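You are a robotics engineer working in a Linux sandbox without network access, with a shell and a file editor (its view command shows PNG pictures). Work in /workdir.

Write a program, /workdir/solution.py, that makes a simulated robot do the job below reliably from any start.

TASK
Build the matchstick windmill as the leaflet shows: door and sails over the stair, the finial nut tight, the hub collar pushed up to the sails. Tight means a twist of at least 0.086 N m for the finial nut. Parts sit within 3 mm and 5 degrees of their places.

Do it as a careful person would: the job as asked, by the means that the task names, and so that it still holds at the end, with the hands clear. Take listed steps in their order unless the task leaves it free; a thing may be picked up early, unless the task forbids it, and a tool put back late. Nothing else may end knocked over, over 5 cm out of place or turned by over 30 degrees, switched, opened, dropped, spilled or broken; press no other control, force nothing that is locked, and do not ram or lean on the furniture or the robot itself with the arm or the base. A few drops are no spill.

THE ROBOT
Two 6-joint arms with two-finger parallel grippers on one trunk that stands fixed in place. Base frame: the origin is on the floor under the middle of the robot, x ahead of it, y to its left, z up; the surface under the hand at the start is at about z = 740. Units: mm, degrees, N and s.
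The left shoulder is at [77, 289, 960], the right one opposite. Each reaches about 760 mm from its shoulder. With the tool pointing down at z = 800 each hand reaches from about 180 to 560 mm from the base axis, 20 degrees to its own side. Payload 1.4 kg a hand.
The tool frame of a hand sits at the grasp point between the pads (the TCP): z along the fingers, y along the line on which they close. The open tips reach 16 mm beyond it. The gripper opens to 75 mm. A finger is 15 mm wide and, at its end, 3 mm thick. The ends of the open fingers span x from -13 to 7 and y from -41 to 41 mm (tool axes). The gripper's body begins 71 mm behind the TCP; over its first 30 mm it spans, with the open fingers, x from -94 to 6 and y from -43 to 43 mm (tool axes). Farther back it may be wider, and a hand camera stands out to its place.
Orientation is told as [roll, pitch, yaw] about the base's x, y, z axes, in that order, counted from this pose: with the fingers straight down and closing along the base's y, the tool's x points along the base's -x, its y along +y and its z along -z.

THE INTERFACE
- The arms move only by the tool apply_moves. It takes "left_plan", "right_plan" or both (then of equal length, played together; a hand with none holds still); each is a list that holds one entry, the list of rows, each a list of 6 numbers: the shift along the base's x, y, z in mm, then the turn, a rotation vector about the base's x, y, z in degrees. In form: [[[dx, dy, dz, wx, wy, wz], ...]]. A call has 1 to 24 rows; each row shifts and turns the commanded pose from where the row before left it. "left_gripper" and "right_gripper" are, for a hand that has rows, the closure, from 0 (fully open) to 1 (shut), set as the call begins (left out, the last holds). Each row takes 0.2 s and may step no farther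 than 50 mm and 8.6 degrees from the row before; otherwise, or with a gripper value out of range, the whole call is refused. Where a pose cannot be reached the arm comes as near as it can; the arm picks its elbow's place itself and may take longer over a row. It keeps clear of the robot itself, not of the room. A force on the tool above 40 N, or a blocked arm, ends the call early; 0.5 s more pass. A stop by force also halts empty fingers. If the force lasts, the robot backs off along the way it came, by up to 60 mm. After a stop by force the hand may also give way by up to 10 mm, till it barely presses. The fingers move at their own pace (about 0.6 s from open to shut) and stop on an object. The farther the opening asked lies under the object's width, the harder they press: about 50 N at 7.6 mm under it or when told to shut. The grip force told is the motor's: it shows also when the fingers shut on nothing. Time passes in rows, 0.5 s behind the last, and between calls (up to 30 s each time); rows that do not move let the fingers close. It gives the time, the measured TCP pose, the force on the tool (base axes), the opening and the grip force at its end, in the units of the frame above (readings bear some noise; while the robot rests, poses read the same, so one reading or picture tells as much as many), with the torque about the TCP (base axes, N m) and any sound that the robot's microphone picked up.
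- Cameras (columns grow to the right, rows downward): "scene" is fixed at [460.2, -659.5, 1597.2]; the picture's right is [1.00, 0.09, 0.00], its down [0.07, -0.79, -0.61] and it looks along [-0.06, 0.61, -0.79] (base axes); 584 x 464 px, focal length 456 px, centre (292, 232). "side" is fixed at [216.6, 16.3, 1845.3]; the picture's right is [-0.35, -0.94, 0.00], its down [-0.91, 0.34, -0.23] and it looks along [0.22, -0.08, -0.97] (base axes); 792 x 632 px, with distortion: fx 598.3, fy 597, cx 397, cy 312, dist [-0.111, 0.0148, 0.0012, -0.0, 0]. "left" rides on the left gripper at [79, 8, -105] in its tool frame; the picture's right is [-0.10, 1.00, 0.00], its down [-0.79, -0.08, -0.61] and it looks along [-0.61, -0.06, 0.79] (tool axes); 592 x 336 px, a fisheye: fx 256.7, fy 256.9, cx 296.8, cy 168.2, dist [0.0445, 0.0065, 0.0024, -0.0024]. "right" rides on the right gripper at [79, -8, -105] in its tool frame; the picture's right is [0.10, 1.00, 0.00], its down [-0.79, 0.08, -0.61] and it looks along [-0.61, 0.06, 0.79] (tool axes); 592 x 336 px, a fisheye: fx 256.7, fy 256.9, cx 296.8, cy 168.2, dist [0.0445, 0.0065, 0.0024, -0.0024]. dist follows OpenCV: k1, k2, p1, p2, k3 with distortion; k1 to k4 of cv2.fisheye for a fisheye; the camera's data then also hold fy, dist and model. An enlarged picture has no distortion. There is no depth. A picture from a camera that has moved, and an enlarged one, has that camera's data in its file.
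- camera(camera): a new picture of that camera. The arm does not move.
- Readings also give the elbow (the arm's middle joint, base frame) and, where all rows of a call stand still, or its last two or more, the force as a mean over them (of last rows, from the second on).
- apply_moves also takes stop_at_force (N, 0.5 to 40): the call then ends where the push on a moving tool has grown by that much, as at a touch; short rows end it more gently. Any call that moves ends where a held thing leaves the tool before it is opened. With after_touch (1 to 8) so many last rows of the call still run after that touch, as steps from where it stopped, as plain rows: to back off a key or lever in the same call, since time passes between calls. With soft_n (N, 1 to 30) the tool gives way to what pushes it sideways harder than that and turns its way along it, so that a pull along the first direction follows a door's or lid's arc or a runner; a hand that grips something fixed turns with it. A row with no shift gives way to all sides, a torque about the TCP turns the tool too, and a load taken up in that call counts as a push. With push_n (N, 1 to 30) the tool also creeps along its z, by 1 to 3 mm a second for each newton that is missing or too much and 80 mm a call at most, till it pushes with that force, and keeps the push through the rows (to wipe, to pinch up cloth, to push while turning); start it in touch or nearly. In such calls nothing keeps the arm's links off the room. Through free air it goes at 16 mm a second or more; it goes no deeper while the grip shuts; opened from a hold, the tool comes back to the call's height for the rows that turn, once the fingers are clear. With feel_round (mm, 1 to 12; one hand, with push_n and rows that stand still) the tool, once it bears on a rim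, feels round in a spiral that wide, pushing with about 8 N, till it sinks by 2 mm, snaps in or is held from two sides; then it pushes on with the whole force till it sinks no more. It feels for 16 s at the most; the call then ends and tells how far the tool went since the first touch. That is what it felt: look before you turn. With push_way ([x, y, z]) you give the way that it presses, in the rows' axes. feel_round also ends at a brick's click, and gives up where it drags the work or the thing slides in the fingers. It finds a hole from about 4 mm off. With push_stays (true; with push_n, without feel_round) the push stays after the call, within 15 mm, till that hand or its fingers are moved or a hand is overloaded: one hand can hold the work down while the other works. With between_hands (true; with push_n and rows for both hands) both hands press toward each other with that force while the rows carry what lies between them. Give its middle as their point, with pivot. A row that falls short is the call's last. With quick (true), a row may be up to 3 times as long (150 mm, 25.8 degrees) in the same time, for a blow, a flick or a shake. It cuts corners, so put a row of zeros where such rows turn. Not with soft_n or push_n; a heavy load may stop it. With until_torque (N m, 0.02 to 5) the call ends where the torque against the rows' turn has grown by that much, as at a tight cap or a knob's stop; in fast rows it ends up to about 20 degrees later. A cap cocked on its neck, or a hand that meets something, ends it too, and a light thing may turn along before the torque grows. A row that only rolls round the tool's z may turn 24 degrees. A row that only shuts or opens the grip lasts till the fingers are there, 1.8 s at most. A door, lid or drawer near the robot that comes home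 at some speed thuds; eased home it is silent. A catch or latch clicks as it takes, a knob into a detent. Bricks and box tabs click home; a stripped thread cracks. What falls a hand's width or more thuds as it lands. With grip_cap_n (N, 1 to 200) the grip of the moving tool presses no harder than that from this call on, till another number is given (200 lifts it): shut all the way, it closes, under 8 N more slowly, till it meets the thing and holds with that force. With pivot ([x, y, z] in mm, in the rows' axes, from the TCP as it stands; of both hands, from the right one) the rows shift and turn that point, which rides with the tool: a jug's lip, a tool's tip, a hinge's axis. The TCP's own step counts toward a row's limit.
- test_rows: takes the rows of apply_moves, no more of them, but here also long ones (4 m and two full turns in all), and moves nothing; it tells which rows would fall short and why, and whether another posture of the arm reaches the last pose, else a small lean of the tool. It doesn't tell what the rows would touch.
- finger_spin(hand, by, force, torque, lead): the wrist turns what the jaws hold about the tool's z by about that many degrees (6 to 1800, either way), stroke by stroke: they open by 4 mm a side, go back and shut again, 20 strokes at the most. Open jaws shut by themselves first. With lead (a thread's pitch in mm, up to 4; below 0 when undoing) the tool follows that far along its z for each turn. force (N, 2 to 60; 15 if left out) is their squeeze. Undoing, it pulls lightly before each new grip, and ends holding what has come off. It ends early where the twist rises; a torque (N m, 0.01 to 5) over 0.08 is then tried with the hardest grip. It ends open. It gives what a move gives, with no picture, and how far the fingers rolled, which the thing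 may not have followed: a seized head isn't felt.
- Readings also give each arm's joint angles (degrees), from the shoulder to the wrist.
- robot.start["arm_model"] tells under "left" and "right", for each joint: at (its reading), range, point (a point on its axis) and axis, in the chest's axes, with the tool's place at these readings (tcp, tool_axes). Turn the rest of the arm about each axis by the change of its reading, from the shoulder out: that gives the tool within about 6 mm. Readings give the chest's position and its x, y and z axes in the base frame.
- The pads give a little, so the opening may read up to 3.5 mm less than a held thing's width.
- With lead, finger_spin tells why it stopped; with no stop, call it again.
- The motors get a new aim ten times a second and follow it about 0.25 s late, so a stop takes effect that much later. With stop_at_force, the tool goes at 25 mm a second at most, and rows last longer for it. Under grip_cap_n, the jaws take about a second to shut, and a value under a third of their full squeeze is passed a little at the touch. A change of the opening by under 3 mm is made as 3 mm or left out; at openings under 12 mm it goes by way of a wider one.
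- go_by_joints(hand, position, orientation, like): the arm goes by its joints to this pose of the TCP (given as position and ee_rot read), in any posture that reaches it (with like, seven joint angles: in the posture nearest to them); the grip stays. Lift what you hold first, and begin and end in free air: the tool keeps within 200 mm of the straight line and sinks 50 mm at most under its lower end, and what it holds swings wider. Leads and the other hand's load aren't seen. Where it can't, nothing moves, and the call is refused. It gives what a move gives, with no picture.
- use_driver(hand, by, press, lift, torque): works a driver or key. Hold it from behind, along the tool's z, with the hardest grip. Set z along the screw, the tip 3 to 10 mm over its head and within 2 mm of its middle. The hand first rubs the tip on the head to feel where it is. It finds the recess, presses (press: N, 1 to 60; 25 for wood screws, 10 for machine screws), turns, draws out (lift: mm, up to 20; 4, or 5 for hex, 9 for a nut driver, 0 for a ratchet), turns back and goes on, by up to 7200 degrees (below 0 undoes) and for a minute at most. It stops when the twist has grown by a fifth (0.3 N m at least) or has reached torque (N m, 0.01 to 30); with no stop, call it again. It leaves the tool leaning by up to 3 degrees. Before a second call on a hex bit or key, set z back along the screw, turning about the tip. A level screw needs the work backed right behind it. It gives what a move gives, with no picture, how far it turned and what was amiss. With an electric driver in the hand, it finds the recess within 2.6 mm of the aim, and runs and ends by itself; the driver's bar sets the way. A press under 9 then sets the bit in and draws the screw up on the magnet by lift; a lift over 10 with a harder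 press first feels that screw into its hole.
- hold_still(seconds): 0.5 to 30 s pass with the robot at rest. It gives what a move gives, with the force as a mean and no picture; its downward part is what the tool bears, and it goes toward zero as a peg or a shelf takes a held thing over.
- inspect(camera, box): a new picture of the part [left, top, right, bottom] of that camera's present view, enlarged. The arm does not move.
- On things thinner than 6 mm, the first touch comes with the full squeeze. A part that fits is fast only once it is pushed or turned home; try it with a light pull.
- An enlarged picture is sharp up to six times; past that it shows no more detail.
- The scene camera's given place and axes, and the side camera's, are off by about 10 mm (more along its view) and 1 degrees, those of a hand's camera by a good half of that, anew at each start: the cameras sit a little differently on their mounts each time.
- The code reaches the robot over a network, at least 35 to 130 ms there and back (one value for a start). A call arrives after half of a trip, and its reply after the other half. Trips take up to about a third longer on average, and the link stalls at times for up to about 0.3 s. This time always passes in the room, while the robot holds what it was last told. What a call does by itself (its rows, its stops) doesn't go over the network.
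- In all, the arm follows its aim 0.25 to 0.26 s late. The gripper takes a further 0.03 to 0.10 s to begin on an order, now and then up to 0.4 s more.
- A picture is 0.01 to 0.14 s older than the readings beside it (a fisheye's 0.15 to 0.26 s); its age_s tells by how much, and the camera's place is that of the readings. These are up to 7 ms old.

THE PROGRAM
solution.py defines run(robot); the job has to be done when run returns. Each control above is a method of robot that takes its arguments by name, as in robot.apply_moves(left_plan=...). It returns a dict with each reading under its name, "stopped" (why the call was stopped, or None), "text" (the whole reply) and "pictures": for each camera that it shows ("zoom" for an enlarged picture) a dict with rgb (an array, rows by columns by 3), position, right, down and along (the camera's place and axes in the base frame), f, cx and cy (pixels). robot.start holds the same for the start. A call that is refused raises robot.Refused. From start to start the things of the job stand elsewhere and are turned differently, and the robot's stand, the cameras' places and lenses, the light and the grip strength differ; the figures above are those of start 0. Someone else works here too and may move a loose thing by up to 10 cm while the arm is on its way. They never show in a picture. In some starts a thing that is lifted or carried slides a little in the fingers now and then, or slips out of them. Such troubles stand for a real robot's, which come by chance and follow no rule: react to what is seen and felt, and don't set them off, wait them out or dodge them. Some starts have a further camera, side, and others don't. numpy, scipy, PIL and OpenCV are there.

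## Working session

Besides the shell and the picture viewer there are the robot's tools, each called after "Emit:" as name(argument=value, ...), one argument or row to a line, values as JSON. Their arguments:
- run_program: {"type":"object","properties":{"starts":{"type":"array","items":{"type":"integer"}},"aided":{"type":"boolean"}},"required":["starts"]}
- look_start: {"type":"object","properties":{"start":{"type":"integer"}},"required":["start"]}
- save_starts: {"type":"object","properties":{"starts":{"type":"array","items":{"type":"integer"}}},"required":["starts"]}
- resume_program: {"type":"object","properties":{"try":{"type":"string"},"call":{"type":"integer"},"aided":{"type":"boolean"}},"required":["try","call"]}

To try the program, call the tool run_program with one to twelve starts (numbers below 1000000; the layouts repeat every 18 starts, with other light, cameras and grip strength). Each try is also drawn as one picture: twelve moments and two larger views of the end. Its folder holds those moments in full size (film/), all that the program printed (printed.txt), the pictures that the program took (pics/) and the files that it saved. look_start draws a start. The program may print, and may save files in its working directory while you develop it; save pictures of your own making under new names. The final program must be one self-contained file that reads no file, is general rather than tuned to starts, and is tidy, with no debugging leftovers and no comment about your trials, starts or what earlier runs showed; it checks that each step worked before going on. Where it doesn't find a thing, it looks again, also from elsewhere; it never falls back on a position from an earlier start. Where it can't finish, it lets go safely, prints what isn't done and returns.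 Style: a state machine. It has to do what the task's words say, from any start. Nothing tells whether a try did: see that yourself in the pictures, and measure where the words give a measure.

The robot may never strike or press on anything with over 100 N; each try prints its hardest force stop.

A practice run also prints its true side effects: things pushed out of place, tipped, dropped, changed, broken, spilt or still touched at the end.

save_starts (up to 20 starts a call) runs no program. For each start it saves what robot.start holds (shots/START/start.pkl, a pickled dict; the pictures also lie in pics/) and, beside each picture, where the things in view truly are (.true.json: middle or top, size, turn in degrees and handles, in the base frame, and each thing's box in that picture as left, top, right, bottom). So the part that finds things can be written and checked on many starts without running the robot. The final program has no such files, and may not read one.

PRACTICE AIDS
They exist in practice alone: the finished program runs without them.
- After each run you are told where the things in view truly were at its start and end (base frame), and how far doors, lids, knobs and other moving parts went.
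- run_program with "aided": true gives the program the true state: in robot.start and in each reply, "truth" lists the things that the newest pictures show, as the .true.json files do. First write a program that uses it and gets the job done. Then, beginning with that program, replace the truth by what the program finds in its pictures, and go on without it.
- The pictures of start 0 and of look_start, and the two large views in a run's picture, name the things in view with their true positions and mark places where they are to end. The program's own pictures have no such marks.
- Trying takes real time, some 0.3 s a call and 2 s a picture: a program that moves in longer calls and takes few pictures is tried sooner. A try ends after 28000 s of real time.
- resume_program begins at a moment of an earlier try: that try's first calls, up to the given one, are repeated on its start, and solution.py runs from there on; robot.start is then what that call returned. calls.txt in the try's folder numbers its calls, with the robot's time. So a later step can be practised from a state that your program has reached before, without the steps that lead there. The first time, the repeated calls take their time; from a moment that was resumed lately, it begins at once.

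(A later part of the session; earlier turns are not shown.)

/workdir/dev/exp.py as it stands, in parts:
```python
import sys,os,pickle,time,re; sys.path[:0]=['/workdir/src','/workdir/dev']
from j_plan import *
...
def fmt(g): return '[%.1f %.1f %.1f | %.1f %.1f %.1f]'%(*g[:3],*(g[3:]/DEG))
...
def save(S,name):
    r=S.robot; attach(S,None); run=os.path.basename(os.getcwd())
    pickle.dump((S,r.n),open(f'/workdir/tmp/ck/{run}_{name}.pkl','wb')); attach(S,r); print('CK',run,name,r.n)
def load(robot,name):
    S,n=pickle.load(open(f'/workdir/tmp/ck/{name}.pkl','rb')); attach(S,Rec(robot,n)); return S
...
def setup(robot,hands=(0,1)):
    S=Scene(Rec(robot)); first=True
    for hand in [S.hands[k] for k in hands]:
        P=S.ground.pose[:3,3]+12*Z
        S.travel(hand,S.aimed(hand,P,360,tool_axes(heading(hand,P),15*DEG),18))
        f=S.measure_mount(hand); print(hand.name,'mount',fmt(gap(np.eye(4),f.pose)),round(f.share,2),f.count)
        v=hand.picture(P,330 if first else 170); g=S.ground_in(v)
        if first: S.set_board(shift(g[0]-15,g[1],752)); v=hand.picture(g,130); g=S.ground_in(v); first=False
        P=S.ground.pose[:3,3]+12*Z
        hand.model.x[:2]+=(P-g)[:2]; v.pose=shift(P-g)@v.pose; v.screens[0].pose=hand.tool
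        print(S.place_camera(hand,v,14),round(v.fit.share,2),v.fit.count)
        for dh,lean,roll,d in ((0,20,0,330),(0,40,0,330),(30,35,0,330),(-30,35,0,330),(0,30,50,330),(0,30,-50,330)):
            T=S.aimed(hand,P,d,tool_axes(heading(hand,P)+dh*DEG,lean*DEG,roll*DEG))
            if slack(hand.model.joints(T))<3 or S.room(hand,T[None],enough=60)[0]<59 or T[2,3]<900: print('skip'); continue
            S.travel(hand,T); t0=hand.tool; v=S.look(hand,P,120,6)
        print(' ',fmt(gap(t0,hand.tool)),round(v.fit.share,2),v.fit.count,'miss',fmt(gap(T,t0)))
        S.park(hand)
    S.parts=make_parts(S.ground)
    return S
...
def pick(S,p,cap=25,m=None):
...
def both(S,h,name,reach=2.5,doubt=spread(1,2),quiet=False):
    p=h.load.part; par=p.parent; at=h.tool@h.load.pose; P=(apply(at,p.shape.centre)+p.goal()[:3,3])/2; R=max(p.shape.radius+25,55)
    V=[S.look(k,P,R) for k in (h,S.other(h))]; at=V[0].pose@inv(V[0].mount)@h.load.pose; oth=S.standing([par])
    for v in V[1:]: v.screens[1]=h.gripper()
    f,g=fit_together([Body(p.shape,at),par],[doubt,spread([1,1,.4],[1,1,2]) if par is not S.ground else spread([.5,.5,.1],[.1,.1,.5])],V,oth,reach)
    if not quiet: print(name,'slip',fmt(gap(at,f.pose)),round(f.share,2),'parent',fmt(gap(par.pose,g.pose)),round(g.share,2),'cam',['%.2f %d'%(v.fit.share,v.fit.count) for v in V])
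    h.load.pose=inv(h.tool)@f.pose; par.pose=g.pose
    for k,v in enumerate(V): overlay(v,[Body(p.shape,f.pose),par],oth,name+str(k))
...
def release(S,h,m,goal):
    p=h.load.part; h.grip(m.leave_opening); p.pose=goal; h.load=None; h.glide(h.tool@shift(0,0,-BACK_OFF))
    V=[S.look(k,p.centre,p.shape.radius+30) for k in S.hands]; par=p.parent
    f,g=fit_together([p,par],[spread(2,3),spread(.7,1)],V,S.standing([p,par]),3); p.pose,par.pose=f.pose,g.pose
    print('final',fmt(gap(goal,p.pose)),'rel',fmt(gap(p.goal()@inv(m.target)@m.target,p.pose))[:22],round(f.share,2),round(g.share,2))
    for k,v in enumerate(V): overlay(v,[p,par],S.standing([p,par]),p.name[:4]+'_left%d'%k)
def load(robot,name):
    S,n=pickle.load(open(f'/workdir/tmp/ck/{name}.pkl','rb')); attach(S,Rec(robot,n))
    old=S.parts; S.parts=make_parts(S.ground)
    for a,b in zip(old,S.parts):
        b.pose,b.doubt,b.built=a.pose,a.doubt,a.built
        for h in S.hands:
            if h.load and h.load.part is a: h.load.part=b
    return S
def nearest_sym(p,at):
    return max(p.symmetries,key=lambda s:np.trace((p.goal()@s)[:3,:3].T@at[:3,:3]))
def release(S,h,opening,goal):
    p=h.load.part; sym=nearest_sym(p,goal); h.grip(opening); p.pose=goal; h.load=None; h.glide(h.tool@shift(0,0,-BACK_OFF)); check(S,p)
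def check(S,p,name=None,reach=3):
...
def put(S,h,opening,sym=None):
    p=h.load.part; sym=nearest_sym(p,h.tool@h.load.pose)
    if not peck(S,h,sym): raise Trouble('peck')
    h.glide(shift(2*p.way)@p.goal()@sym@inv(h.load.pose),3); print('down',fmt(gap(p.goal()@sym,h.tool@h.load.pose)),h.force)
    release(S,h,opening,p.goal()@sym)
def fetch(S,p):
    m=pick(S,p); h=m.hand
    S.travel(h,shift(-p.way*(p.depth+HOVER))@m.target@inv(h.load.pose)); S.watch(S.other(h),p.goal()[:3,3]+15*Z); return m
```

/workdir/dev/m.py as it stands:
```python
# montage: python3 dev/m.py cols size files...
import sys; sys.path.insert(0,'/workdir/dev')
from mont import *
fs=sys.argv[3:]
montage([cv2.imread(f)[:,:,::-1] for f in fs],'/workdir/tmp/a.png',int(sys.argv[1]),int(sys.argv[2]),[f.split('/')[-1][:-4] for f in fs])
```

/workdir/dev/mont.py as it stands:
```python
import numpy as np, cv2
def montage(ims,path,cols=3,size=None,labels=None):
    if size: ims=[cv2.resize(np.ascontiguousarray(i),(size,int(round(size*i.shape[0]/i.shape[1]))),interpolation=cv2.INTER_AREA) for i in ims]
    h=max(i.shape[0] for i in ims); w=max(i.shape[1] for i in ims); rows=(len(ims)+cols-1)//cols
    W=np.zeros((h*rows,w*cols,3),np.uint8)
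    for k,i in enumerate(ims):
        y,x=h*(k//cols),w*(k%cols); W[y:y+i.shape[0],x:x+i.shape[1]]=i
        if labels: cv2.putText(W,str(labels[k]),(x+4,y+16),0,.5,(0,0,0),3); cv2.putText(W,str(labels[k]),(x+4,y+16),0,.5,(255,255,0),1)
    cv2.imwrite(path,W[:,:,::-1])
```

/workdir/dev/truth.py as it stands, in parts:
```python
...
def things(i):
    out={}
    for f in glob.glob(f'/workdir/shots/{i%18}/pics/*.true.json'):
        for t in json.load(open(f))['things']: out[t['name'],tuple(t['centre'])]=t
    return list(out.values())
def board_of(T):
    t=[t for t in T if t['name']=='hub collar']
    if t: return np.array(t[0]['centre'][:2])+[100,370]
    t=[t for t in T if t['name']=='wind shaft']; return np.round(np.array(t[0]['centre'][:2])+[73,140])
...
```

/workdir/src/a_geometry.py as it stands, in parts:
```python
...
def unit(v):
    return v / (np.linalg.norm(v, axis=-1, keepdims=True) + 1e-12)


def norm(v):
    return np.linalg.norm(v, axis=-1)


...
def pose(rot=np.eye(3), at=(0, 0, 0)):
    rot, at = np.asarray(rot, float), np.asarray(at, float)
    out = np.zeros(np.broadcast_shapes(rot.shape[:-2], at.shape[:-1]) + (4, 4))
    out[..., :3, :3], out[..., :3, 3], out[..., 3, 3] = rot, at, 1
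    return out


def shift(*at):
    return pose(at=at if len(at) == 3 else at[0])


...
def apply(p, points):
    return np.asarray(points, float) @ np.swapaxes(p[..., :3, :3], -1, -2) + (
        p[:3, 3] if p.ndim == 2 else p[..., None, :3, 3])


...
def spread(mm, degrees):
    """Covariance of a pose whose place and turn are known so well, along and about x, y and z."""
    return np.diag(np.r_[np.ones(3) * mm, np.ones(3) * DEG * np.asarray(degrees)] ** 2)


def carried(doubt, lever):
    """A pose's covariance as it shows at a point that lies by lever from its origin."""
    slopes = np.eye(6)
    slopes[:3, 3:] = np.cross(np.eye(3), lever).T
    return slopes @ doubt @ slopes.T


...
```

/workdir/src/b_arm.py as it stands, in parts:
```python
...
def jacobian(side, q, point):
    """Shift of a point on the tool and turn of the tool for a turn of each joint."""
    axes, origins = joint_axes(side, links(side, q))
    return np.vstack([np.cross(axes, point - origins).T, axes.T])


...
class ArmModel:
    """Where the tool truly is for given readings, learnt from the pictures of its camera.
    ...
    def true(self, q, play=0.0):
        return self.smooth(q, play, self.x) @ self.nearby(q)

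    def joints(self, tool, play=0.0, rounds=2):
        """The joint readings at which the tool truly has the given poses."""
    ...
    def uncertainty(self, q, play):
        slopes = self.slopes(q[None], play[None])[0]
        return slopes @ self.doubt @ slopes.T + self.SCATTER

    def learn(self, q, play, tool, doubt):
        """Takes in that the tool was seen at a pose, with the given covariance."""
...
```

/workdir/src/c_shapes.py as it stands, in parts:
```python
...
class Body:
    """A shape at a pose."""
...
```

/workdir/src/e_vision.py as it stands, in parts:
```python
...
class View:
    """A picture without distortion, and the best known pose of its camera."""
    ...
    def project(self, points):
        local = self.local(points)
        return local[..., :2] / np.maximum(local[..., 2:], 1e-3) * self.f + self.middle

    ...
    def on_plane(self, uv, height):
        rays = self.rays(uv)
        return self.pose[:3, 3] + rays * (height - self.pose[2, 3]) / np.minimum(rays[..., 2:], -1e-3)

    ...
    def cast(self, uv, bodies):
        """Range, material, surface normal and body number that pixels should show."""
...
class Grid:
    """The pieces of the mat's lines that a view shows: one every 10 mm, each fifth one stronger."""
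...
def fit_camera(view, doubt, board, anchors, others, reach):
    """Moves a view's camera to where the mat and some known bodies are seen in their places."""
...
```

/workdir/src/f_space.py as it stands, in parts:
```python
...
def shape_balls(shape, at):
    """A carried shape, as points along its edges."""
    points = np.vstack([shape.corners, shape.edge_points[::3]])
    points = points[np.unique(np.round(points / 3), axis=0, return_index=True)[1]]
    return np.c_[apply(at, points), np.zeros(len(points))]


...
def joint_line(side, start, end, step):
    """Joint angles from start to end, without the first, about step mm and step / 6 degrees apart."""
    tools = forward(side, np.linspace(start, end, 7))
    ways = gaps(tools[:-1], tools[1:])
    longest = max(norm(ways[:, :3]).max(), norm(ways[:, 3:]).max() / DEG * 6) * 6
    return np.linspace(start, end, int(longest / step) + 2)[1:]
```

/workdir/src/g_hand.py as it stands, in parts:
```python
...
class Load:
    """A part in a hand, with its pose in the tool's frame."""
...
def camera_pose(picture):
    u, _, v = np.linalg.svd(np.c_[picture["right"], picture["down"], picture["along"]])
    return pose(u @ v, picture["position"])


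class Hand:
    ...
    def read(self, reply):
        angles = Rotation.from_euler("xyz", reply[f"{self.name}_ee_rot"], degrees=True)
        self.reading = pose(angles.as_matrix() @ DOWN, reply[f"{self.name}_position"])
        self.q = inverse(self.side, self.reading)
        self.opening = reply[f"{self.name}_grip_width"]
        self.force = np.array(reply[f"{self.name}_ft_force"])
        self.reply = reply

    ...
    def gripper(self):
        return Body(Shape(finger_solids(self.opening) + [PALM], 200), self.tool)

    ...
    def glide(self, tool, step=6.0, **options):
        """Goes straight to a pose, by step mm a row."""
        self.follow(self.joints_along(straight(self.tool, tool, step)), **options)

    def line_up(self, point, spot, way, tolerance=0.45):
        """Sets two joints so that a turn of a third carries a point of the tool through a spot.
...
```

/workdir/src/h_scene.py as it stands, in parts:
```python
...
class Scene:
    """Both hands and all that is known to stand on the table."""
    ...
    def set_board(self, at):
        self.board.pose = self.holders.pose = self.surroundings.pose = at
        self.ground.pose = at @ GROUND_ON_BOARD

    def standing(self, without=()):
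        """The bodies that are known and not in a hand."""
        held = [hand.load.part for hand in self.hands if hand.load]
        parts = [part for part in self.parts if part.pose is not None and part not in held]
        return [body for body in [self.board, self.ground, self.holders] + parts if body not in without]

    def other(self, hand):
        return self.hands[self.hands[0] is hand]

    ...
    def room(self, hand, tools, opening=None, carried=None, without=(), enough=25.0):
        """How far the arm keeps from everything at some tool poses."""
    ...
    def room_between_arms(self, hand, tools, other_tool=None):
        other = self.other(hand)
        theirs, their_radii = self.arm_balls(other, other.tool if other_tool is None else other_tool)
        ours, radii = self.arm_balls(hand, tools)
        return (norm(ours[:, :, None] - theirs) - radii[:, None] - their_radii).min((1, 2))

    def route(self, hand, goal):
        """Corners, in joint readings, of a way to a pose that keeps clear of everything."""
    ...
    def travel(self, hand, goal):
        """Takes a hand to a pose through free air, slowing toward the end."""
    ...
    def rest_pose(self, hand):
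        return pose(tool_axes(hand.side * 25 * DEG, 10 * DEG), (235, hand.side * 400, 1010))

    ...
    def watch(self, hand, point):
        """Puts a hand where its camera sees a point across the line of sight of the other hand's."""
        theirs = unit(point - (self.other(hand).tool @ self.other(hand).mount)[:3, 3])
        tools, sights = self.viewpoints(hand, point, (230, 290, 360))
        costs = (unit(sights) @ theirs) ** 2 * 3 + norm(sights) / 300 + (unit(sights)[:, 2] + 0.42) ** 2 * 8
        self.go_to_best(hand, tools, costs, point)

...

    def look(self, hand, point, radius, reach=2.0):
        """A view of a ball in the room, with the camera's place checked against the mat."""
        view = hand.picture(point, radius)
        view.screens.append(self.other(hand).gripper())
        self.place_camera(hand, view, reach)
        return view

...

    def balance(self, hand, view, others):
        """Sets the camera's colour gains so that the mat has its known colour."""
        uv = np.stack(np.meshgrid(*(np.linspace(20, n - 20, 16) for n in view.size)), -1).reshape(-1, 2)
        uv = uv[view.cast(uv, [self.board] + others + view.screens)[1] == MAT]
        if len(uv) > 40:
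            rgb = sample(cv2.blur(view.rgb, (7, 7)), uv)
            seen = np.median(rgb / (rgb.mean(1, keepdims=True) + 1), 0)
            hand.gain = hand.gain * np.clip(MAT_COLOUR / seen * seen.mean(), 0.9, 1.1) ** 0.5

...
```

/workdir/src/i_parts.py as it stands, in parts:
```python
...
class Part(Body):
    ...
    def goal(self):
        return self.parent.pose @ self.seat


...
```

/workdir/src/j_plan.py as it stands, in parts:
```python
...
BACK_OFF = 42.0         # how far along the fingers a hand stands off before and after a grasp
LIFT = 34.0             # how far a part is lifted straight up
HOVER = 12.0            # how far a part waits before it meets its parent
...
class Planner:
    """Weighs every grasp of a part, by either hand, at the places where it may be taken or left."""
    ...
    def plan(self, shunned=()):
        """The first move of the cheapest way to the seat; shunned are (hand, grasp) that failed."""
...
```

View /workdir/tmp/a.png

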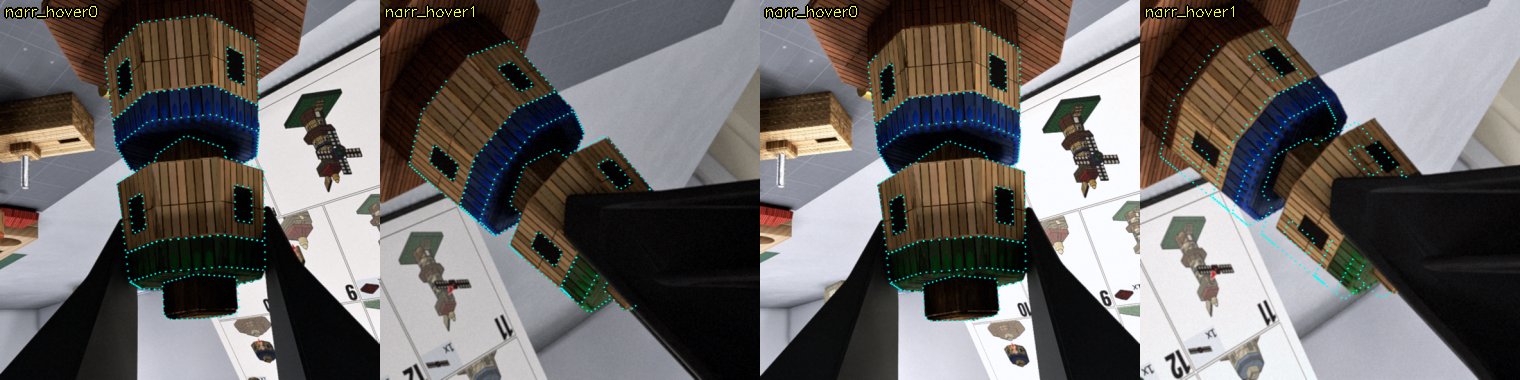

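```bash
cd /workdir; export OMP_NUM_THREADS=1 OPENBLAS_NUM_THREADS=1; cat > dev/t16.py <<'E'
from exp import *
class R: start=None; Refused=None
S=load(R(),'020_start0_narr'); L,Rh=S.hands; L.load=None; S.parts[5].pose=S.parts[5].goal(); L.q=L.model.joints(S.rest_pose(L))
p=S.parts[6]; pl=Planner(S,p); m=pl.plan(); print(pl.cost,pl.legs,m.target[:3,3]); h=m.hand
h.q=h.model.joints(shift(0,0,LIFT)@p.pose@m.grasp.tool); h.load=Load(p,inv(m.grasp.tool)); h.opening=40
g=shift(0,0,23)@m.target@m.grasp.tool
print(S.room(h,np.array([h.tool,g]),carried=shape_balls(p.shape,h.load.pose)),S.room_between_arms(h,np.array([h.tool,g])))
qs=joint_line(h.side,h.q,h.model.joints(g),30); T=h.model.true(qs); print(S.room(h,T,carried=shape_balls(p.shape,h.load.pose)))
print(S.route(h,g))
E
python3 dev/t16.py 2>&1 | tail -8
```

```text
7.640237410361861 [((0, np.int64(1)), np.int64(1), np.int64(13))] [509.06  12.8  901.94]
[22.78 11.9 ] [507.43 378.96]
[25.   25.   25.   25.   20.62 19.96  0.46 -4.05 -1.7  11.89]
[array([ 0.1 ,  0.53,  1.93, -0.04,  0.99, -0.52]), array([ 0.45,  0.72,  0.88,  1.07,  0.76, -0.91]), array([ 0.46,  0.79,  1.  ,  0.87,  0.76, -0.9 ])]
```

```bash
cd /workdir; export OMP_NUM_THREADS=1 OPENBLAS_NUM_THREADS=1; python3 - <<'E'
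s=open('src/h_scene.py').read()
a=s.index('    def look(self'); b=s.index('    def balance(')
s=s[:a]+'''    def bodies(self, without=()):
        """All parts and fixtures where they are, held ones too."""
        held = [Body(h.load.part.shape, h.tool @ h.load.pose) for h in self.hands
                if h.load and h.load.part not in without]
        return self.standing(without) + held

    def look(self, hand, point, radius):
        """A view of a ball in the room, with the camera's place checked against the mat."""
        view = self.picture(hand, point, radius)
        if not self.place_camera(hand, view):
            if norm(hand.q - hand.model.latest[0]) > 4 * DEG:
                self.locate(hand)
            view.pose, view.screens[0].pose = hand.tool @ view.mount, hand.tool
            if norm(hand.q - hand.model.latest[0]) < 4 * DEG:
                view.doubt = carried(ArmModel.SCATTER * 3, view.pose[:3, 3] - hand.tool[:3, 3])
        return view

    def picture(self, hand, point, radius):
        view = hand.picture(point, radius)
        view.screens.append(self.other(hand).gripper())
        return view

    def locate(self, hand, reach=2.0):
        """Checks a camera's place from a wide picture of the mat where it sees the most of it."""
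        camera = hand.tool @ hand.mount
        points = apply(self.board.pose, Grid.PIECES[::7, 2:])
        sights = points - camera[:3, 3]
        local = unit(sights) @ camera[:3, :3]
        view = View(hand.lens, camera)
        shown = (local[:, 2] > 0.5) & (np.abs(local[:, 1]) < 0.55) & (unit(sights)[:, 2] < -0.35)
        screens = self.bodies([self.board]) + [h.gripper() for h in self.hands]
        shown[shown] = view.cast(view.project(points[shown]), screens)[3] < 0 if shown.any() else False
        if shown.sum() < 10:
            return False
        near = (local[shown] @ local[shown].T > np.cos(24 * DEG)) / norm(sights[shown]) ** 2
        middle = np.average(points[shown], 0, near[near.sum(1).argmax()])
        return self.place_camera(hand, self.picture(hand, middle, 0.5 * norm(middle - camera[:3, 3])), reach)

    def place_camera(self, hand, view, reach=2.0):
        """Moves a view's camera to where the mat says it is, and teaches the arm's model that."""
        tool, others = hand.tool, self.bodies([self.board, self.ground])
        lever, expected = view.pose[:3, 3] - tool[:3, 3], view.pose
        view.doubt = 2 * carried(hand.model.uncertainty(hand.q, hand.play), lever)
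        view.fit = fit = fit_camera(view, view.doubt, self.board, [self.ground], others, reach)
        if fit.share < 0.65 or fit.count < 100:
            view.pose = expected
            return False
        self.balance(hand, view, others + [self.ground])
        hand.model.learn(hand.q, hand.play, view.pose @ inv(view.mount), carried(fit.doubt, -lever))
        view.doubt = np.linalg.inv(np.linalg.inv(fit.doubt) / 4 + np.linalg.inv(view.doubt))
        view.screens[0].pose = view.pose @ inv(view.mount)
        return True

'''+s[b:]
open('src/h_scene.py','w').write(s)
s=open('dev/exp.py').read()
s=s.replace("p.pose=goal; h.load=None; h.glide(h.tool@shift(0,0,-BACK_OFF)); check","p.pose=goal@inv(sym); h.load=None; h.glide(h.tool@shift(0,0,-BACK_OFF)); check")
s=s.replace("v=S.look(hand,P,120,6)","v=S.picture(hand,P,120); S.place_camera(hand,v,6)")
s+='''
def unsym(S):
    for p in S.parts:
        if p.pose is not None and norm(gap(p.goal(),p.pose)[:3])<4: p.pose=p.pose@inv(nearest_sym(p,p.pose))
def guarded(f):
    def run(robot):
        try: f(robot)
        except Exception:
            import traceback,gc; print(''.join(traceback.format_exc().splitlines(True)[-7:]))
            for S in [o for o in gc.get_objects() if isinstance(o,Scene)][:1]: save(S,'crash')
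    return run
'''
open('dev/exp.py','w').write(s)
E
cat > solution.py <<'E'
import sys; sys.path.insert(0,'/workdir/dev')
from exp import *
@guarded
def run(robot):
    S=load(robot,'020_start0_narr'); unsym(S); put(S,S.hands[0],58)
    m=fetch(S,S.parts[6]); put(S,m.hand,m.leave_opening); save(S,'head_on')
    m=fetch(S,S.parts[10]); save(S,'shaft'); both(S,m.hand,'shaft')
E
```

```text
(no output)
```

Emit:
resume_program(
  try="020_start0",
  call=262,
)

```text
start 0: the program ran to its end; ended at 475 s after 56 calls; force stops 0; side effects: mill shaft is still touched; picture: runs/023_start0/film.png
truly, at the start (base frame, mm): door tier middle [522.0, 294.0, 772.0], turned -36.0 degrees; wide tier middle [306.0, 31.0, 768.0], turned -115.0 degrees; mill gallery middle [343.0, 188.0, 766.0], turned 92.0 degrees; medium tier middle [562.0, 138.0, 772.0], turned -32.0 degrees; narrow tier middle [513.0, 434.0, 772.0], turned -128.0 degrees; door stair middle [599.0, 263.0, 758.0], turned -99.0 degrees; mill head middle [529.0, -172.0, 781.0], turned -40.0 degrees; mill roof middle [594.0, -401.0, 759.0], turned 0.0 degrees; tail vane middle [543.0, -335.0, 778.0], turned -90.0 degrees; wind shaft middle [401.0, -110.0, 760.0], turned -90.0 degrees; sail arm middle [493.0, -302.0, 764.0], turned -94.0 degrees; sail arm middle [374.0, -245.0, 818.0], turned 178.0 degrees; hub collar middle [374.0, -340.0, 763.0], turned -90.0 degrees; finial nut middle [557.0, -95.0, 761.0], turned -7.0 degrees; rubbing cork middle [319.0, -532.0, 771.0], turned -90.0 degrees; burnisher middle [389.0, -532.0, 779.0], turned -90.0 degrees
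truly, at the end (base frame, mm): door tier middle [498.0, 30.0, 784.0], turned -89.0 degrees; wide tier middle [498.0, 31.0, 814.0], turned 2.0 degrees; mill gallery middle [498.0, 31.0, 838.0], turned 1.0 degrees; medium tier middle [498.0, 31.0, 862.0], turned 1.0 degrees; narrow tier middle [498.0, 31.0, 892.0], turned -179.0 degrees; door stair middle [450.0, 31.0, 770.0], turned -91.0 degrees; mill head middle [506.0, 31.0, 931.0], turned -88.0 degrees; mill roof middle [594.0, -401.0, 759.0], turned 0.0 degrees; tail vane middle [544.0, -335.0, 778.0], turned -90.0 degrees; wind shaft middle [423.0, 29.0, 916.0], turned -88.0 degrees; sail arm middle [493.0, -302.0, 764.0], turned -94.0 degrees; sail arm middle [374.0, -245.0, 818.0], turned 166.0 degrees; hub collar middle [374.0, -340.0, 763.0], turned -90.0 degrees; finial nut middle [557.0, -98.0, 760.0], turned -90.0 degrees; mill ground middle [489.0, 30.0, 763.0], turned -90.0 degrees; windmill kit board middle [474.0, 30.0, 759.0], turned -90.0 degrees
narr_hover slip [-0.4 0.4 0.8 | -0.3 0.0 0.2] 0.75 parent [0.5 -0.1 -0.3 | -0.7 0.0 0.0] 0.84 cam ['0.74 97', '0.90 52']
 peck J2 n3 [0.6 -0.3 14.8 | 0.2 -0.2 -0.1] [-0.8 0.8 2.4 | 0.9 1.0 -0.1] [-2.   0.5 -0.2]
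down [0.2 -0.2 -0.1 | 0.0 -0.2 -0.0] [ 2.9 -2.4  0.3]
final rel [0.5 -0.3 0.4 | 0.4 -0.5 0.4] parent moved [-0.3 0.4 -0.4 | -0.4 0.2 -0.4] 0.92 0.87
== head right 40 56 True lean 51 [  5.72  40.09 113.03 -14.12  56.49 -29.5 ] [ 43.57  35.13  81.64  20.6  119.66  32.59]
head_pre [-0.1 0.2 -0.2 | 0.1 -0.0 0.7] 0.86 136 cam 0.79 113
miss [-2.0 0.9 -0.2 | -0.1 0.5 0.0]
head_lifted slip [0.4 1.1 -0.4 | 0.1 0.1 -0.3] 0.7 100 cam 0.73 206 open 39.5
head_hover slip [-0.5 -0.4 0.2 | 0.2 0.3 -0.0] 0.73 parent [-0.5 -0.2 -0.3 | -0.1 0.6 -0.1] 0.82 cam ['0.46 11', '0.70 258']
 peck J2 n3 [0.2 -0.2 15.4 | -0.0 -0.1 -0.2] [-0.3 -0.6 5.0 | -0.7 0.7 -0.2] [-0.3 -1.1  0.9]
down [0.7 0.1 -0.1 | 0.1 -0.2 -0.1] [4.1 3.8 1.7]
final rel [0.2 0.4 0.4 | -0.1 0.2 0.2] parent moved [-0.7 -0.3 -0.3 | -0.1 -0.1 -0.3] 0.85 0.99
CK 023_start0 head_on 302
== wind shaft left 16 32 True lean 40 [ 58.29  52.11  80.38  20.58 121.49  52.95] [ 41.14  22.86  92.74  29.65 114.23  37.24]
wind_pre [-0.4 0.2 -0.1 | -0.0 0.1 0.0] 0.96 123 cam 0.83 184
miss [1.8 -0.2 0.4 | 0.0 -0.1 -0.1]
wind_lifted slip [0.4 -2.6 -0.3 | -1.0 0.6 -0.2] 0.73 69 cam 0.89 314 open 15.1
CK 023_start0 shaft 315
shaft slip [-0.4 0.0 0.6 | -0.7 -0.8 0.0] 0.67 parent [-0.1 0.7 0.1 | 0.4 -0.1 -0.1] 0.92 cam ['0.94 17', '0.87 296']
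```

```bash
cd /workdir; export OMP_NUM_THREADS=1; python3 dev/m.py 4 400 runs/023_start0/{head_left0,wind_lifted,shaft0,shaft1}.png
```

```text
(no output)
```

View /workdir/tmp/a.png

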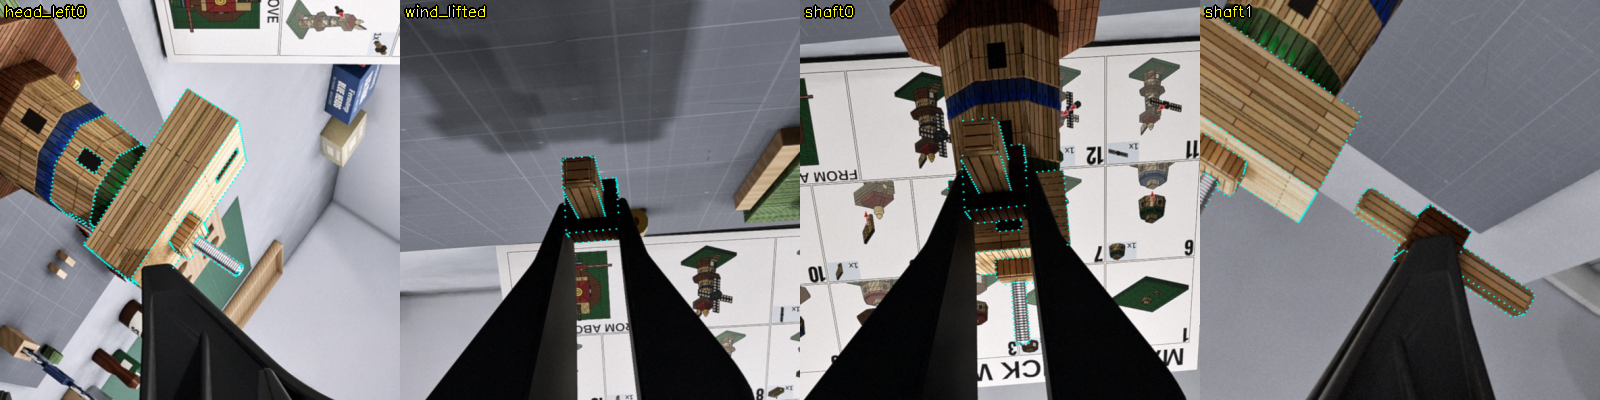

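```bash
cd /workdir; cat >> dev/exp.py <<'E'
def hpeck(S,h,mouth,tries=5,hover=3,into=4):
    p=h.load.part; sym=nearest_sym(p,h.tool@h.load.pose); par=p.parent; nm=p.name[:4]
    def off(): g=gap(p.goal()@sym@shift(apply(inv(sym),mouth)),h.tool@h.load.pose@shift(apply(inv(sym),mouth))); return g
    for k in range(tries):
        h.glide(shift(-p.way*(p.depth+hover))@p.goal()@sym@inv(h.load.pose),3); both(S,h,nm+'_hover',quiet=True); n=S.robot.n; rest0=par.pose
        j,rate,rest=h.line_up(apply(h.load.pose@inv(sym),mouth),apply(p.goal(),mouth)-p.way*(p.depth-.3),p.way)
        c=rest.copy(); c[j]=h.q[j]+rate*(-off()[:3]@p.way-p.depth+into)+np.sign(rate)*FRICTION[j]*1.3; a=off(); d=jacobian(h.side,h.q,h.tool[:3,3])[:3,j]*rate
        h.run(list(np.linspace(rest,c,5))+[c]); b=off(); lp=h.load.pose; both(S,h,nm+'_pecked',4,quiet=True)
        print(' peck J%d'%(j+1),d,'n%d'%(S.robot.n-n-3),fmt(a),fmt(b),'seen',fmt(off()),'parent',fmt(gap(rest0,par.pose)),'slip',fmt(gap(h.tool@lp,h.tool@h.load.pose)))
        if -off()[:3]@p.way<p.depth-1.8: par.pose=rest0; return True
        par.pose=rest0
    return False
def hpush(S,h,left,step=3):
    p=h.load.part; sym=nearest_sym(p,h.tool@h.load.pose); par=p.parent; rest0=par.pose; goal=p.goal()@sym
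    h.glide(shift(-p.way*left)@goal@inv(h.load.pose),step); b=gap(goal,h.tool@h.load.pose); lp=h.load.pose; both(S,h,p.name[:4]+'_in',5,quiet=True)
    print(' push',left,fmt(b),'seen',fmt(gap(p.goal()@sym,h.tool@h.load.pose)),'parent',fmt(gap(rest0,par.pose)),'slip',fmt(gap(h.tool@lp,h.tool@h.load.pose)),h.force); par.pose=rest0
E
cat > solution.py <<'E'
import sys; sys.path.insert(0,'/workdir/dev')
from exp import *
@guarded
def run(robot):
    S=load(robot,'023_start0_shaft'); h=S.hands[0]; p=h.load.part
    if not hpeck(S,h,np.array([19.,0,0])): return
    for left in (11,5,0,-2): hpush(S,h,left)
    release(S,h,32,p.goal()@nearest_sym(p,h.tool@h.load.pose)); save(S,'shaft_in')
E
```

```text
(no output)
```

Emit:
resume_program(
  try="023_start0",
  call=315,
)

```text
start 0: the program ran to its end; ended at 497 s after 28 calls; force stops 0; side effects: none; picture: runs/024_start0/film.png
truly, at the start (base frame, mm): door tier middle [522.0, 294.0, 772.0], turned -36.0 degrees; wide tier middle [306.0, 31.0, 768.0], turned -115.0 degrees; mill gallery middle [343.0, 188.0, 766.0], turned 92.0 degrees; medium tier middle [562.0, 138.0, 772.0], turned -32.0 degrees; narrow tier middle [513.0, 434.0, 772.0], turned -128.0 degrees; door stair middle [599.0, 263.0, 758.0], turned -99.0 degrees; mill head middle [529.0, -172.0, 781.0], turned -40.0 degrees; mill roof middle [594.0, -401.0, 759.0], turned 0.0 degrees; tail vane middle [543.0, -335.0, 778.0], turned -90.0 degrees; wind shaft middle [401.0, -110.0, 760.0], turned -90.0 degrees; sail arm middle [493.0, -302.0, 764.0], turned -94.0 degrees; sail arm middle [374.0, -245.0, 818.0], turned 178.0 degrees; hub collar middle [374.0, -340.0, 763.0], turned -90.0 degrees; finial nut middle [557.0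, -95.0, 761.0], turned -7.0 degrees; rubbing cork middle [319.0, -532.0, 771.0], turned -90.0 degrees; burnisher middle [389.0, -532.0, 779.0], turned -90.0 degrees
truly, at the end (base frame, mm): door tier middle [498.0, 31.0, 784.0], turned -89.0 degrees; wide tier middle [498.0, 31.0, 814.0], turned 1.0 degrees; mill gallery middle [498.0, 31.0, 838.0], turned 1.0 degrees; medium tier middle [499.0, 31.0, 862.0], turned 1.0 degrees; narrow tier middle [499.0, 30.0, 892.0], turned -179.0 degrees; door stair middle [450.0, 31.0, 770.0], turned -91.0 degrees; mill head middle [507.0, 30.0, 930.0], turned -88.0 degrees; mill roof middle [594.0, -401.0, 759.0], turned 0.0 degrees; tail vane middle [544.0, -335.0, 778.0], turned -90.0 degrees; wind shaft middle [455.0, 29.0, 916.0], turned -89.0 degrees; sail arm middle [493.0, -302.0, 764.0], turned -94.0 degrees; sail arm middle [374.0, -245.0, 818.0], turned 168.0 degrees; hub collar middle [374.0, -340.0, 763.0], turned -90.0 degrees; finial nut middle [557.0, -98.0, 760.0], turned -90.0 degrees; mill ground middle [489.0, 30.0, 763.0], turned -90.0 degrees; windmill kit board middle [474.0, 30.0, 759.0], turned -90.0 degrees
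 peck J1 [1.02 1.33 0.  ] n3 [-20.8 -3.6 -0.3 | -1.1 -0.8 -0.2] [-15.0 5.0 -0.5 | -1.1 -1.0 1.1] seen [-15.3 2.4 -0.4 | -1.3 -1.5 6.9] parent [0.3 1.5 0.3 | -0.6 0.6 -5.4] slip [0.2 -0.0 0.5 | -0.8 -0.0 0.4]
 push 11 [-11.2 1.5 0.3 | -0.2 -0.2 0.1] seen [-12.0 0.1 -0.6 | -0.8 -0.7 4.7] parent [0.5 0.5 0.1 | 0.6 0.6 -4.7] slip [-0.2 -0.1 -0.3 | -0.1 0.1 -0.3] [-4.3  3.  -0.4]
 push 5 [-5.4 2.2 -0.6 | 0.2 -0.1 -0.3] seen [-5.7 0.2 -0.5 | -0.3 -0.4 1.7] parent [0.2 0.7 -0.1 | 0.2 0.3 -2.0] slip [-0.0 -0.4 0.1 | -0.4 -0.1 -0.1] [-3.2  2.4 -1.3]
 push 0 [-0.0 0.3 -0.4 | 0.1 0.1 0.0] seen [-0.4 -0.2 -0.3 | 0.3 -0.1 0.4] parent [-0.0 -0.2 -0.0 | 0.2 0.1 -0.8] slip [-0.0 0.4 0.2 | 0.4 -0.2 -0.2] [-3.6  3.1 -0.8]
 push -2 [2.0 -0.4 1.4 | 0.1 -0.2 -0.0] seen [-0.4 0.0 -0.2 | -0.6 -1.9 0.4] parent [1.7 -0.2 0.3 | 1.0 1.6 -0.3] slip [-0.2 0.1 -0.5 | 0.4 -0.1 0.1] [-3.7  2.6  0.1]
final rel [-0.4 -0.1 -0.8 | 0.2 -1.6 -0.0] parent moved [0.9 -0.7 -0.1 | 0.0 -0.1 -0.1] 0.82 0.83
CK 024_start0 shaft_in 343
```

```bash
cd /workdir
cat > solution.py <<'E'
import sys; sys.path.insert(0,'/workdir/dev')
from exp import *
@guarded
def run(robot):
    S=load(robot,'024_start0_shaft_in')
    for k,x in ((11,3.5),(12,3.5),(13,6)):
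        p=S.parts[k]; m=pick(S,p); h=m.hand
        S.travel(h,shift(-p.way*(p.depth+HOVER))@m.target@inv(h.load.pose)); S.watch(S.other(h),p.goal()[:3,3]-15*X); save(S,p.name[:3])
        if not hpeck(S,h,np.array([x,0,0]),into=2.5): return
        for left in ((p.depth-8,4,0,-2) if k<13 else (11,8,5,2,0)): hpush(S,h,left)
        release(S,h,m.leave_opening,h.tool@h.load.pose)
    save(S,'end')
E
```

```text
(no output)
```

Emit:
resume_program(
  try="024_start0",
  call=343,
)

```text
start 0: the program ran to its end; ended at 520 s after 11 calls; force stops 0; side effects: none; picture: runs/025_start0/film.png
truly, at the start (base frame, mm): door tier middle [522.0, 294.0, 772.0], turned -36.0 degrees; wide tier middle [306.0, 31.0, 768.0], turned -115.0 degrees; mill gallery middle [343.0, 188.0, 766.0], turned 92.0 degrees; medium tier middle [562.0, 138.0, 772.0], turned -32.0 degrees; narrow tier middle [513.0, 434.0, 772.0], turned -128.0 degrees; door stair middle [599.0, 263.0, 758.0], turned -99.0 degrees; mill head middle [529.0, -172.0, 781.0], turned -40.0 degrees; mill roof middle [594.0, -401.0, 759.0], turned 0.0 degrees; tail vane middle [543.0, -335.0, 778.0], turned -90.0 degrees; wind shaft middle [401.0, -110.0, 760.0], turned -90.0 degrees; sail arm middle [493.0, -302.0, 764.0], turned -94.0 degrees; sail arm middle [374.0, -245.0, 818.0], turned 178.0 degrees; hub collar middle [374.0, -340.0, 763.0], turned -90.0 degrees; finial nut middle [557.0, -95.0, 761.0], turned -7.0 degrees; rubbing cork middle [319.0, -532.0, 771.0], turned -90.0 degrees; burnisher middle [389.0, -532.0, 779.0], turned -90.0 degrees
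truly, at the end (base frame, mm): door tier middle [498.0, 31.0, 784.0], turned -89.0 degrees; wide tier middle [498.0, 31.0, 814.0], turned 1.0 degrees; mill gallery middle [498.0, 31.0, 838.0], turned 1.0 degrees; medium tier middle [499.0, 31.0, 862.0], turned 1.0 degrees; narrow tier middle [499.0, 30.0, 892.0], turned -179.0 degrees; door stair middle [450.0, 31.0, 770.0], turned -91.0 degrees; mill head middle [507.0, 30.0, 930.0], turned -88.0 degrees; mill roof middle [594.0, -401.0, 759.0], turned 0.0 degrees; tail vane middle [544.0, -335.0, 778.0], turned -90.0 degrees; wind shaft middle [455.0, 29.0, 916.0], turned -89.0 degrees; sail arm middle [509.0, -303.0, 755.0], turned -96.0 degrees; sail arm middle [374.0, -245.0, 818.0], turned 167.0 degrees; hub collar middle [374.0, -340.0, 763.0], turned -90.0 degrees; finial nut middle [557.0, -98.0, 760.0], turned -90.0 degrees; stain bottle middle [464.0, -532.0, 778.0], turned -90.0 degrees; burnisher middle [389.0, -532.0, 779.0], turned -90.0 degrees
== red sail right 23.5 33.5 True lean 42 [  0.14  29.41 124.28 -13.71  91.72   5.66] [ 46.03  31.19  79.8   36.63 116.32  39.3 ]
red _pre [-1.1 -1.7 -0.1 | -0.0 0.0 0.3] 0.59 347 cam 0.62 163
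miss [-1.3 0.8 -2.8 | -0.0 0.3 0.0]
red _lifted slip [-1.2 0.7 0.1 | 0.8 -0.4 0.6] 0.07 42 cam 0.61 155 open 0.0
    ~~~~~~~~^^^^^^^^^^^^^^^^^^^^^^^^^^^^^^^^^^^^^^^^^^^^^^^^^^^^^^^^^^^
  File "/workdir/src/h_scene.py", line 107, in travel
    for corner in self.route(hand, goal):
                  ~~~~~~~~~~^^^^^^^^^^^^
  File "/workdir/src/h_scene.py", line 102, in route
    raise NoWay(f"the {hand.name} arm finds no free way")
h_scene.NoWay: the right arm finds no free way

CK 025_start0 crash 354
```

```bash
cd /workdir; export OMP_NUM_THREADS=1; python3 dev/m.py 2 640 runs/025_start0/red*.png
```

```text
(no output)
```

View /workdir/tmp/a.png

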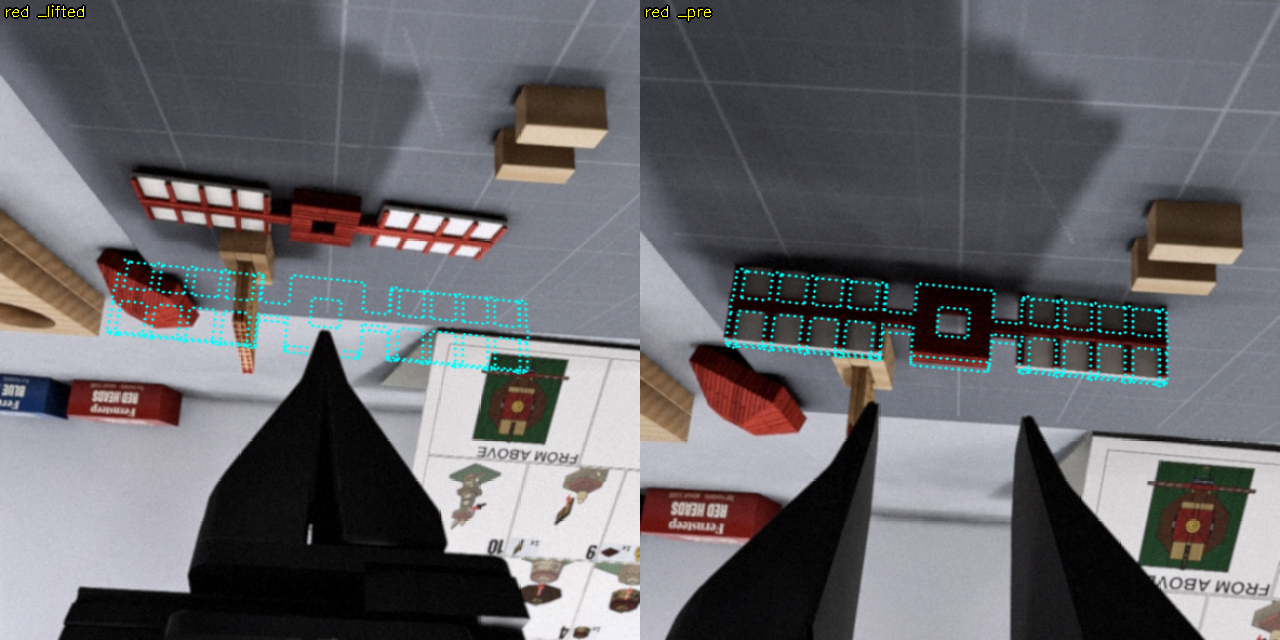

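```bash
cd /workdir; export OMP_NUM_THREADS=1 OPENBLAS_NUM_THREADS=1; python3 - <<'E'
import sys; sys.path.insert(0,'dev')
from truth import *
from collections import defaultdict
D=defaultdict(set)
for i in range(18):
    T=things(i); B=board_of(T)
    for t in T:
        if any(k in t['name'] for k in('tier','mill g','mill h','mill r','stair','sail','nut','collar','shaft','vane')): continue
        D[t['name']].add((tuple((np.array(t['centre'][:2])-B).round().astype(int).tolist()),tuple(t['size']),t['yaw'],tuple(t['foot_top_z'])))
for k,v in D.items(): print(k,sorted(v)[:4])
E
python3 - <<'E'
import cv2,numpy as np
a=[cv2.imread(f'/workdir/shots/{i}/pics/000_scene.png') for i in (11,10)]
cv2.imwrite('/workdir/tmp/a.png',cv2.resize(np.hstack([x[150:,150:] for x in a]),None,fx=1.7,fy=1.7,interpolation=cv2.INTER_CUBIC))
E
```

```text
rubbing cork [((-155, -562), (26.0, 26.0, 62.0), -90.0, (740.0, 802.0))]
burnisher [((-85, -562), (22.0, 22.0, 78.0), -90.0, (740.0, 818.0))]
windmill kit board [((0, 0), (840.0, 300.0, 38.0), -90.0, (740.0, 778.0))]
wax brush [((-5, -642), (17.0, 17.0, 90.0), -90.0, (740.0, 830.0))]
wax tin [((-155, -642), (48.0, 48.0, 40.0), -90.0, (740.0, 780.0))]
```

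View /workdir/tmp/a.png

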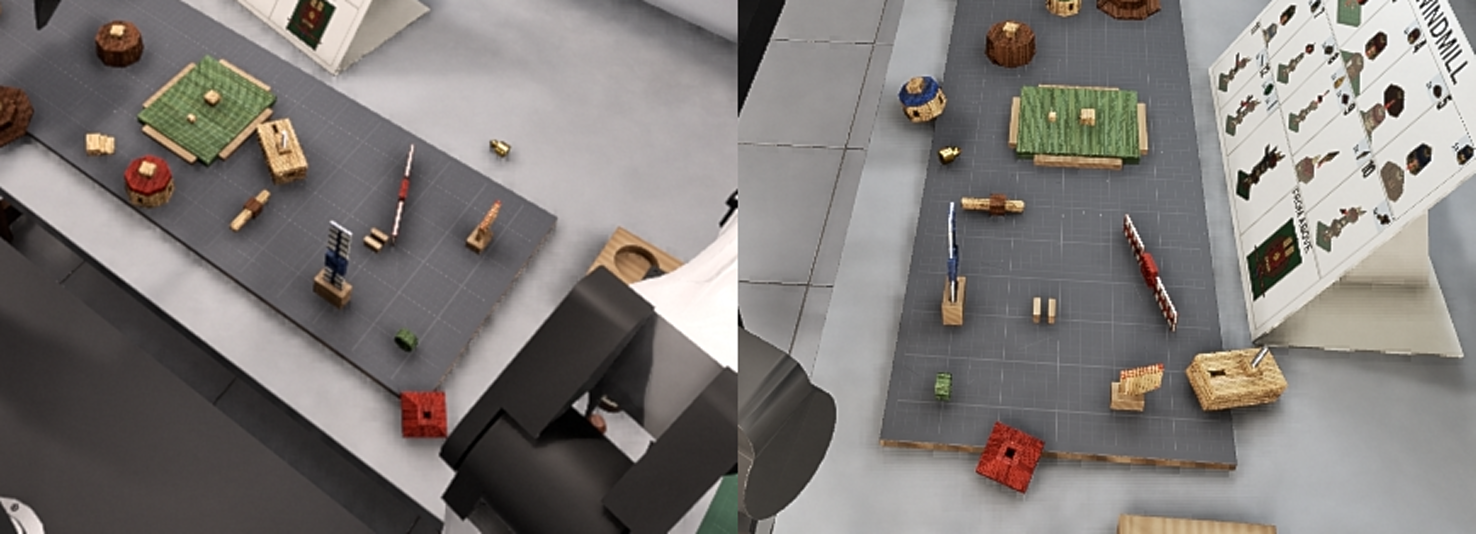

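```bash
cd /workdir; export OMP_NUM_THREADS=1 OPENBLAS_NUM_THREADS=1; python3 - <<'E'
import sys; sys.path.insert(0,'dev')
from exp import *
st=pickle.load(open('shots/0/start.pkl','rb')); P=st['pictures']['scene']; v=View(P,camera_pose(P))
S=Scene(type('R',(),{'start':st})); S.set_board(shift(474,30,752))
f=fit_camera(v,spread(10,1),S.board,[S.ground],[],25); print(f.share,f.count)
for z in (740,752,760): print(z,v.on_plane(np.array([[343,433.],[412,433]]),z)[:,:2]-[474,30])
im=v.rgb.astype(np.uint8)
for k,z in enumerate((-12,8)):
    for u in v.project(apply(S.board.pose,[(x,-490,z) for x in range(50,190,10)]+[(x,-420,0) for x in range(-150,151,30)])): cv2.circle(im,tuple(u.round().astype(int)),0,(255*k,255,255-255*k),-1)
cv2.imwrite('tmp/a.png',cv2.resize(im[380:,300:440,::-1],None,fx=6,fy=6,interpolation=cv2.INTER_NEAREST))
E
```

```text
0.7245632065775951 705
740 [[  52.54 -475.84]
 [ 174.65 -463.36]]
752 [[  51.59 -478.95]
 [ 171.99 -466.64]]
760 [[  50.95 -481.02]
 [ 170.22 -468.83]]
```

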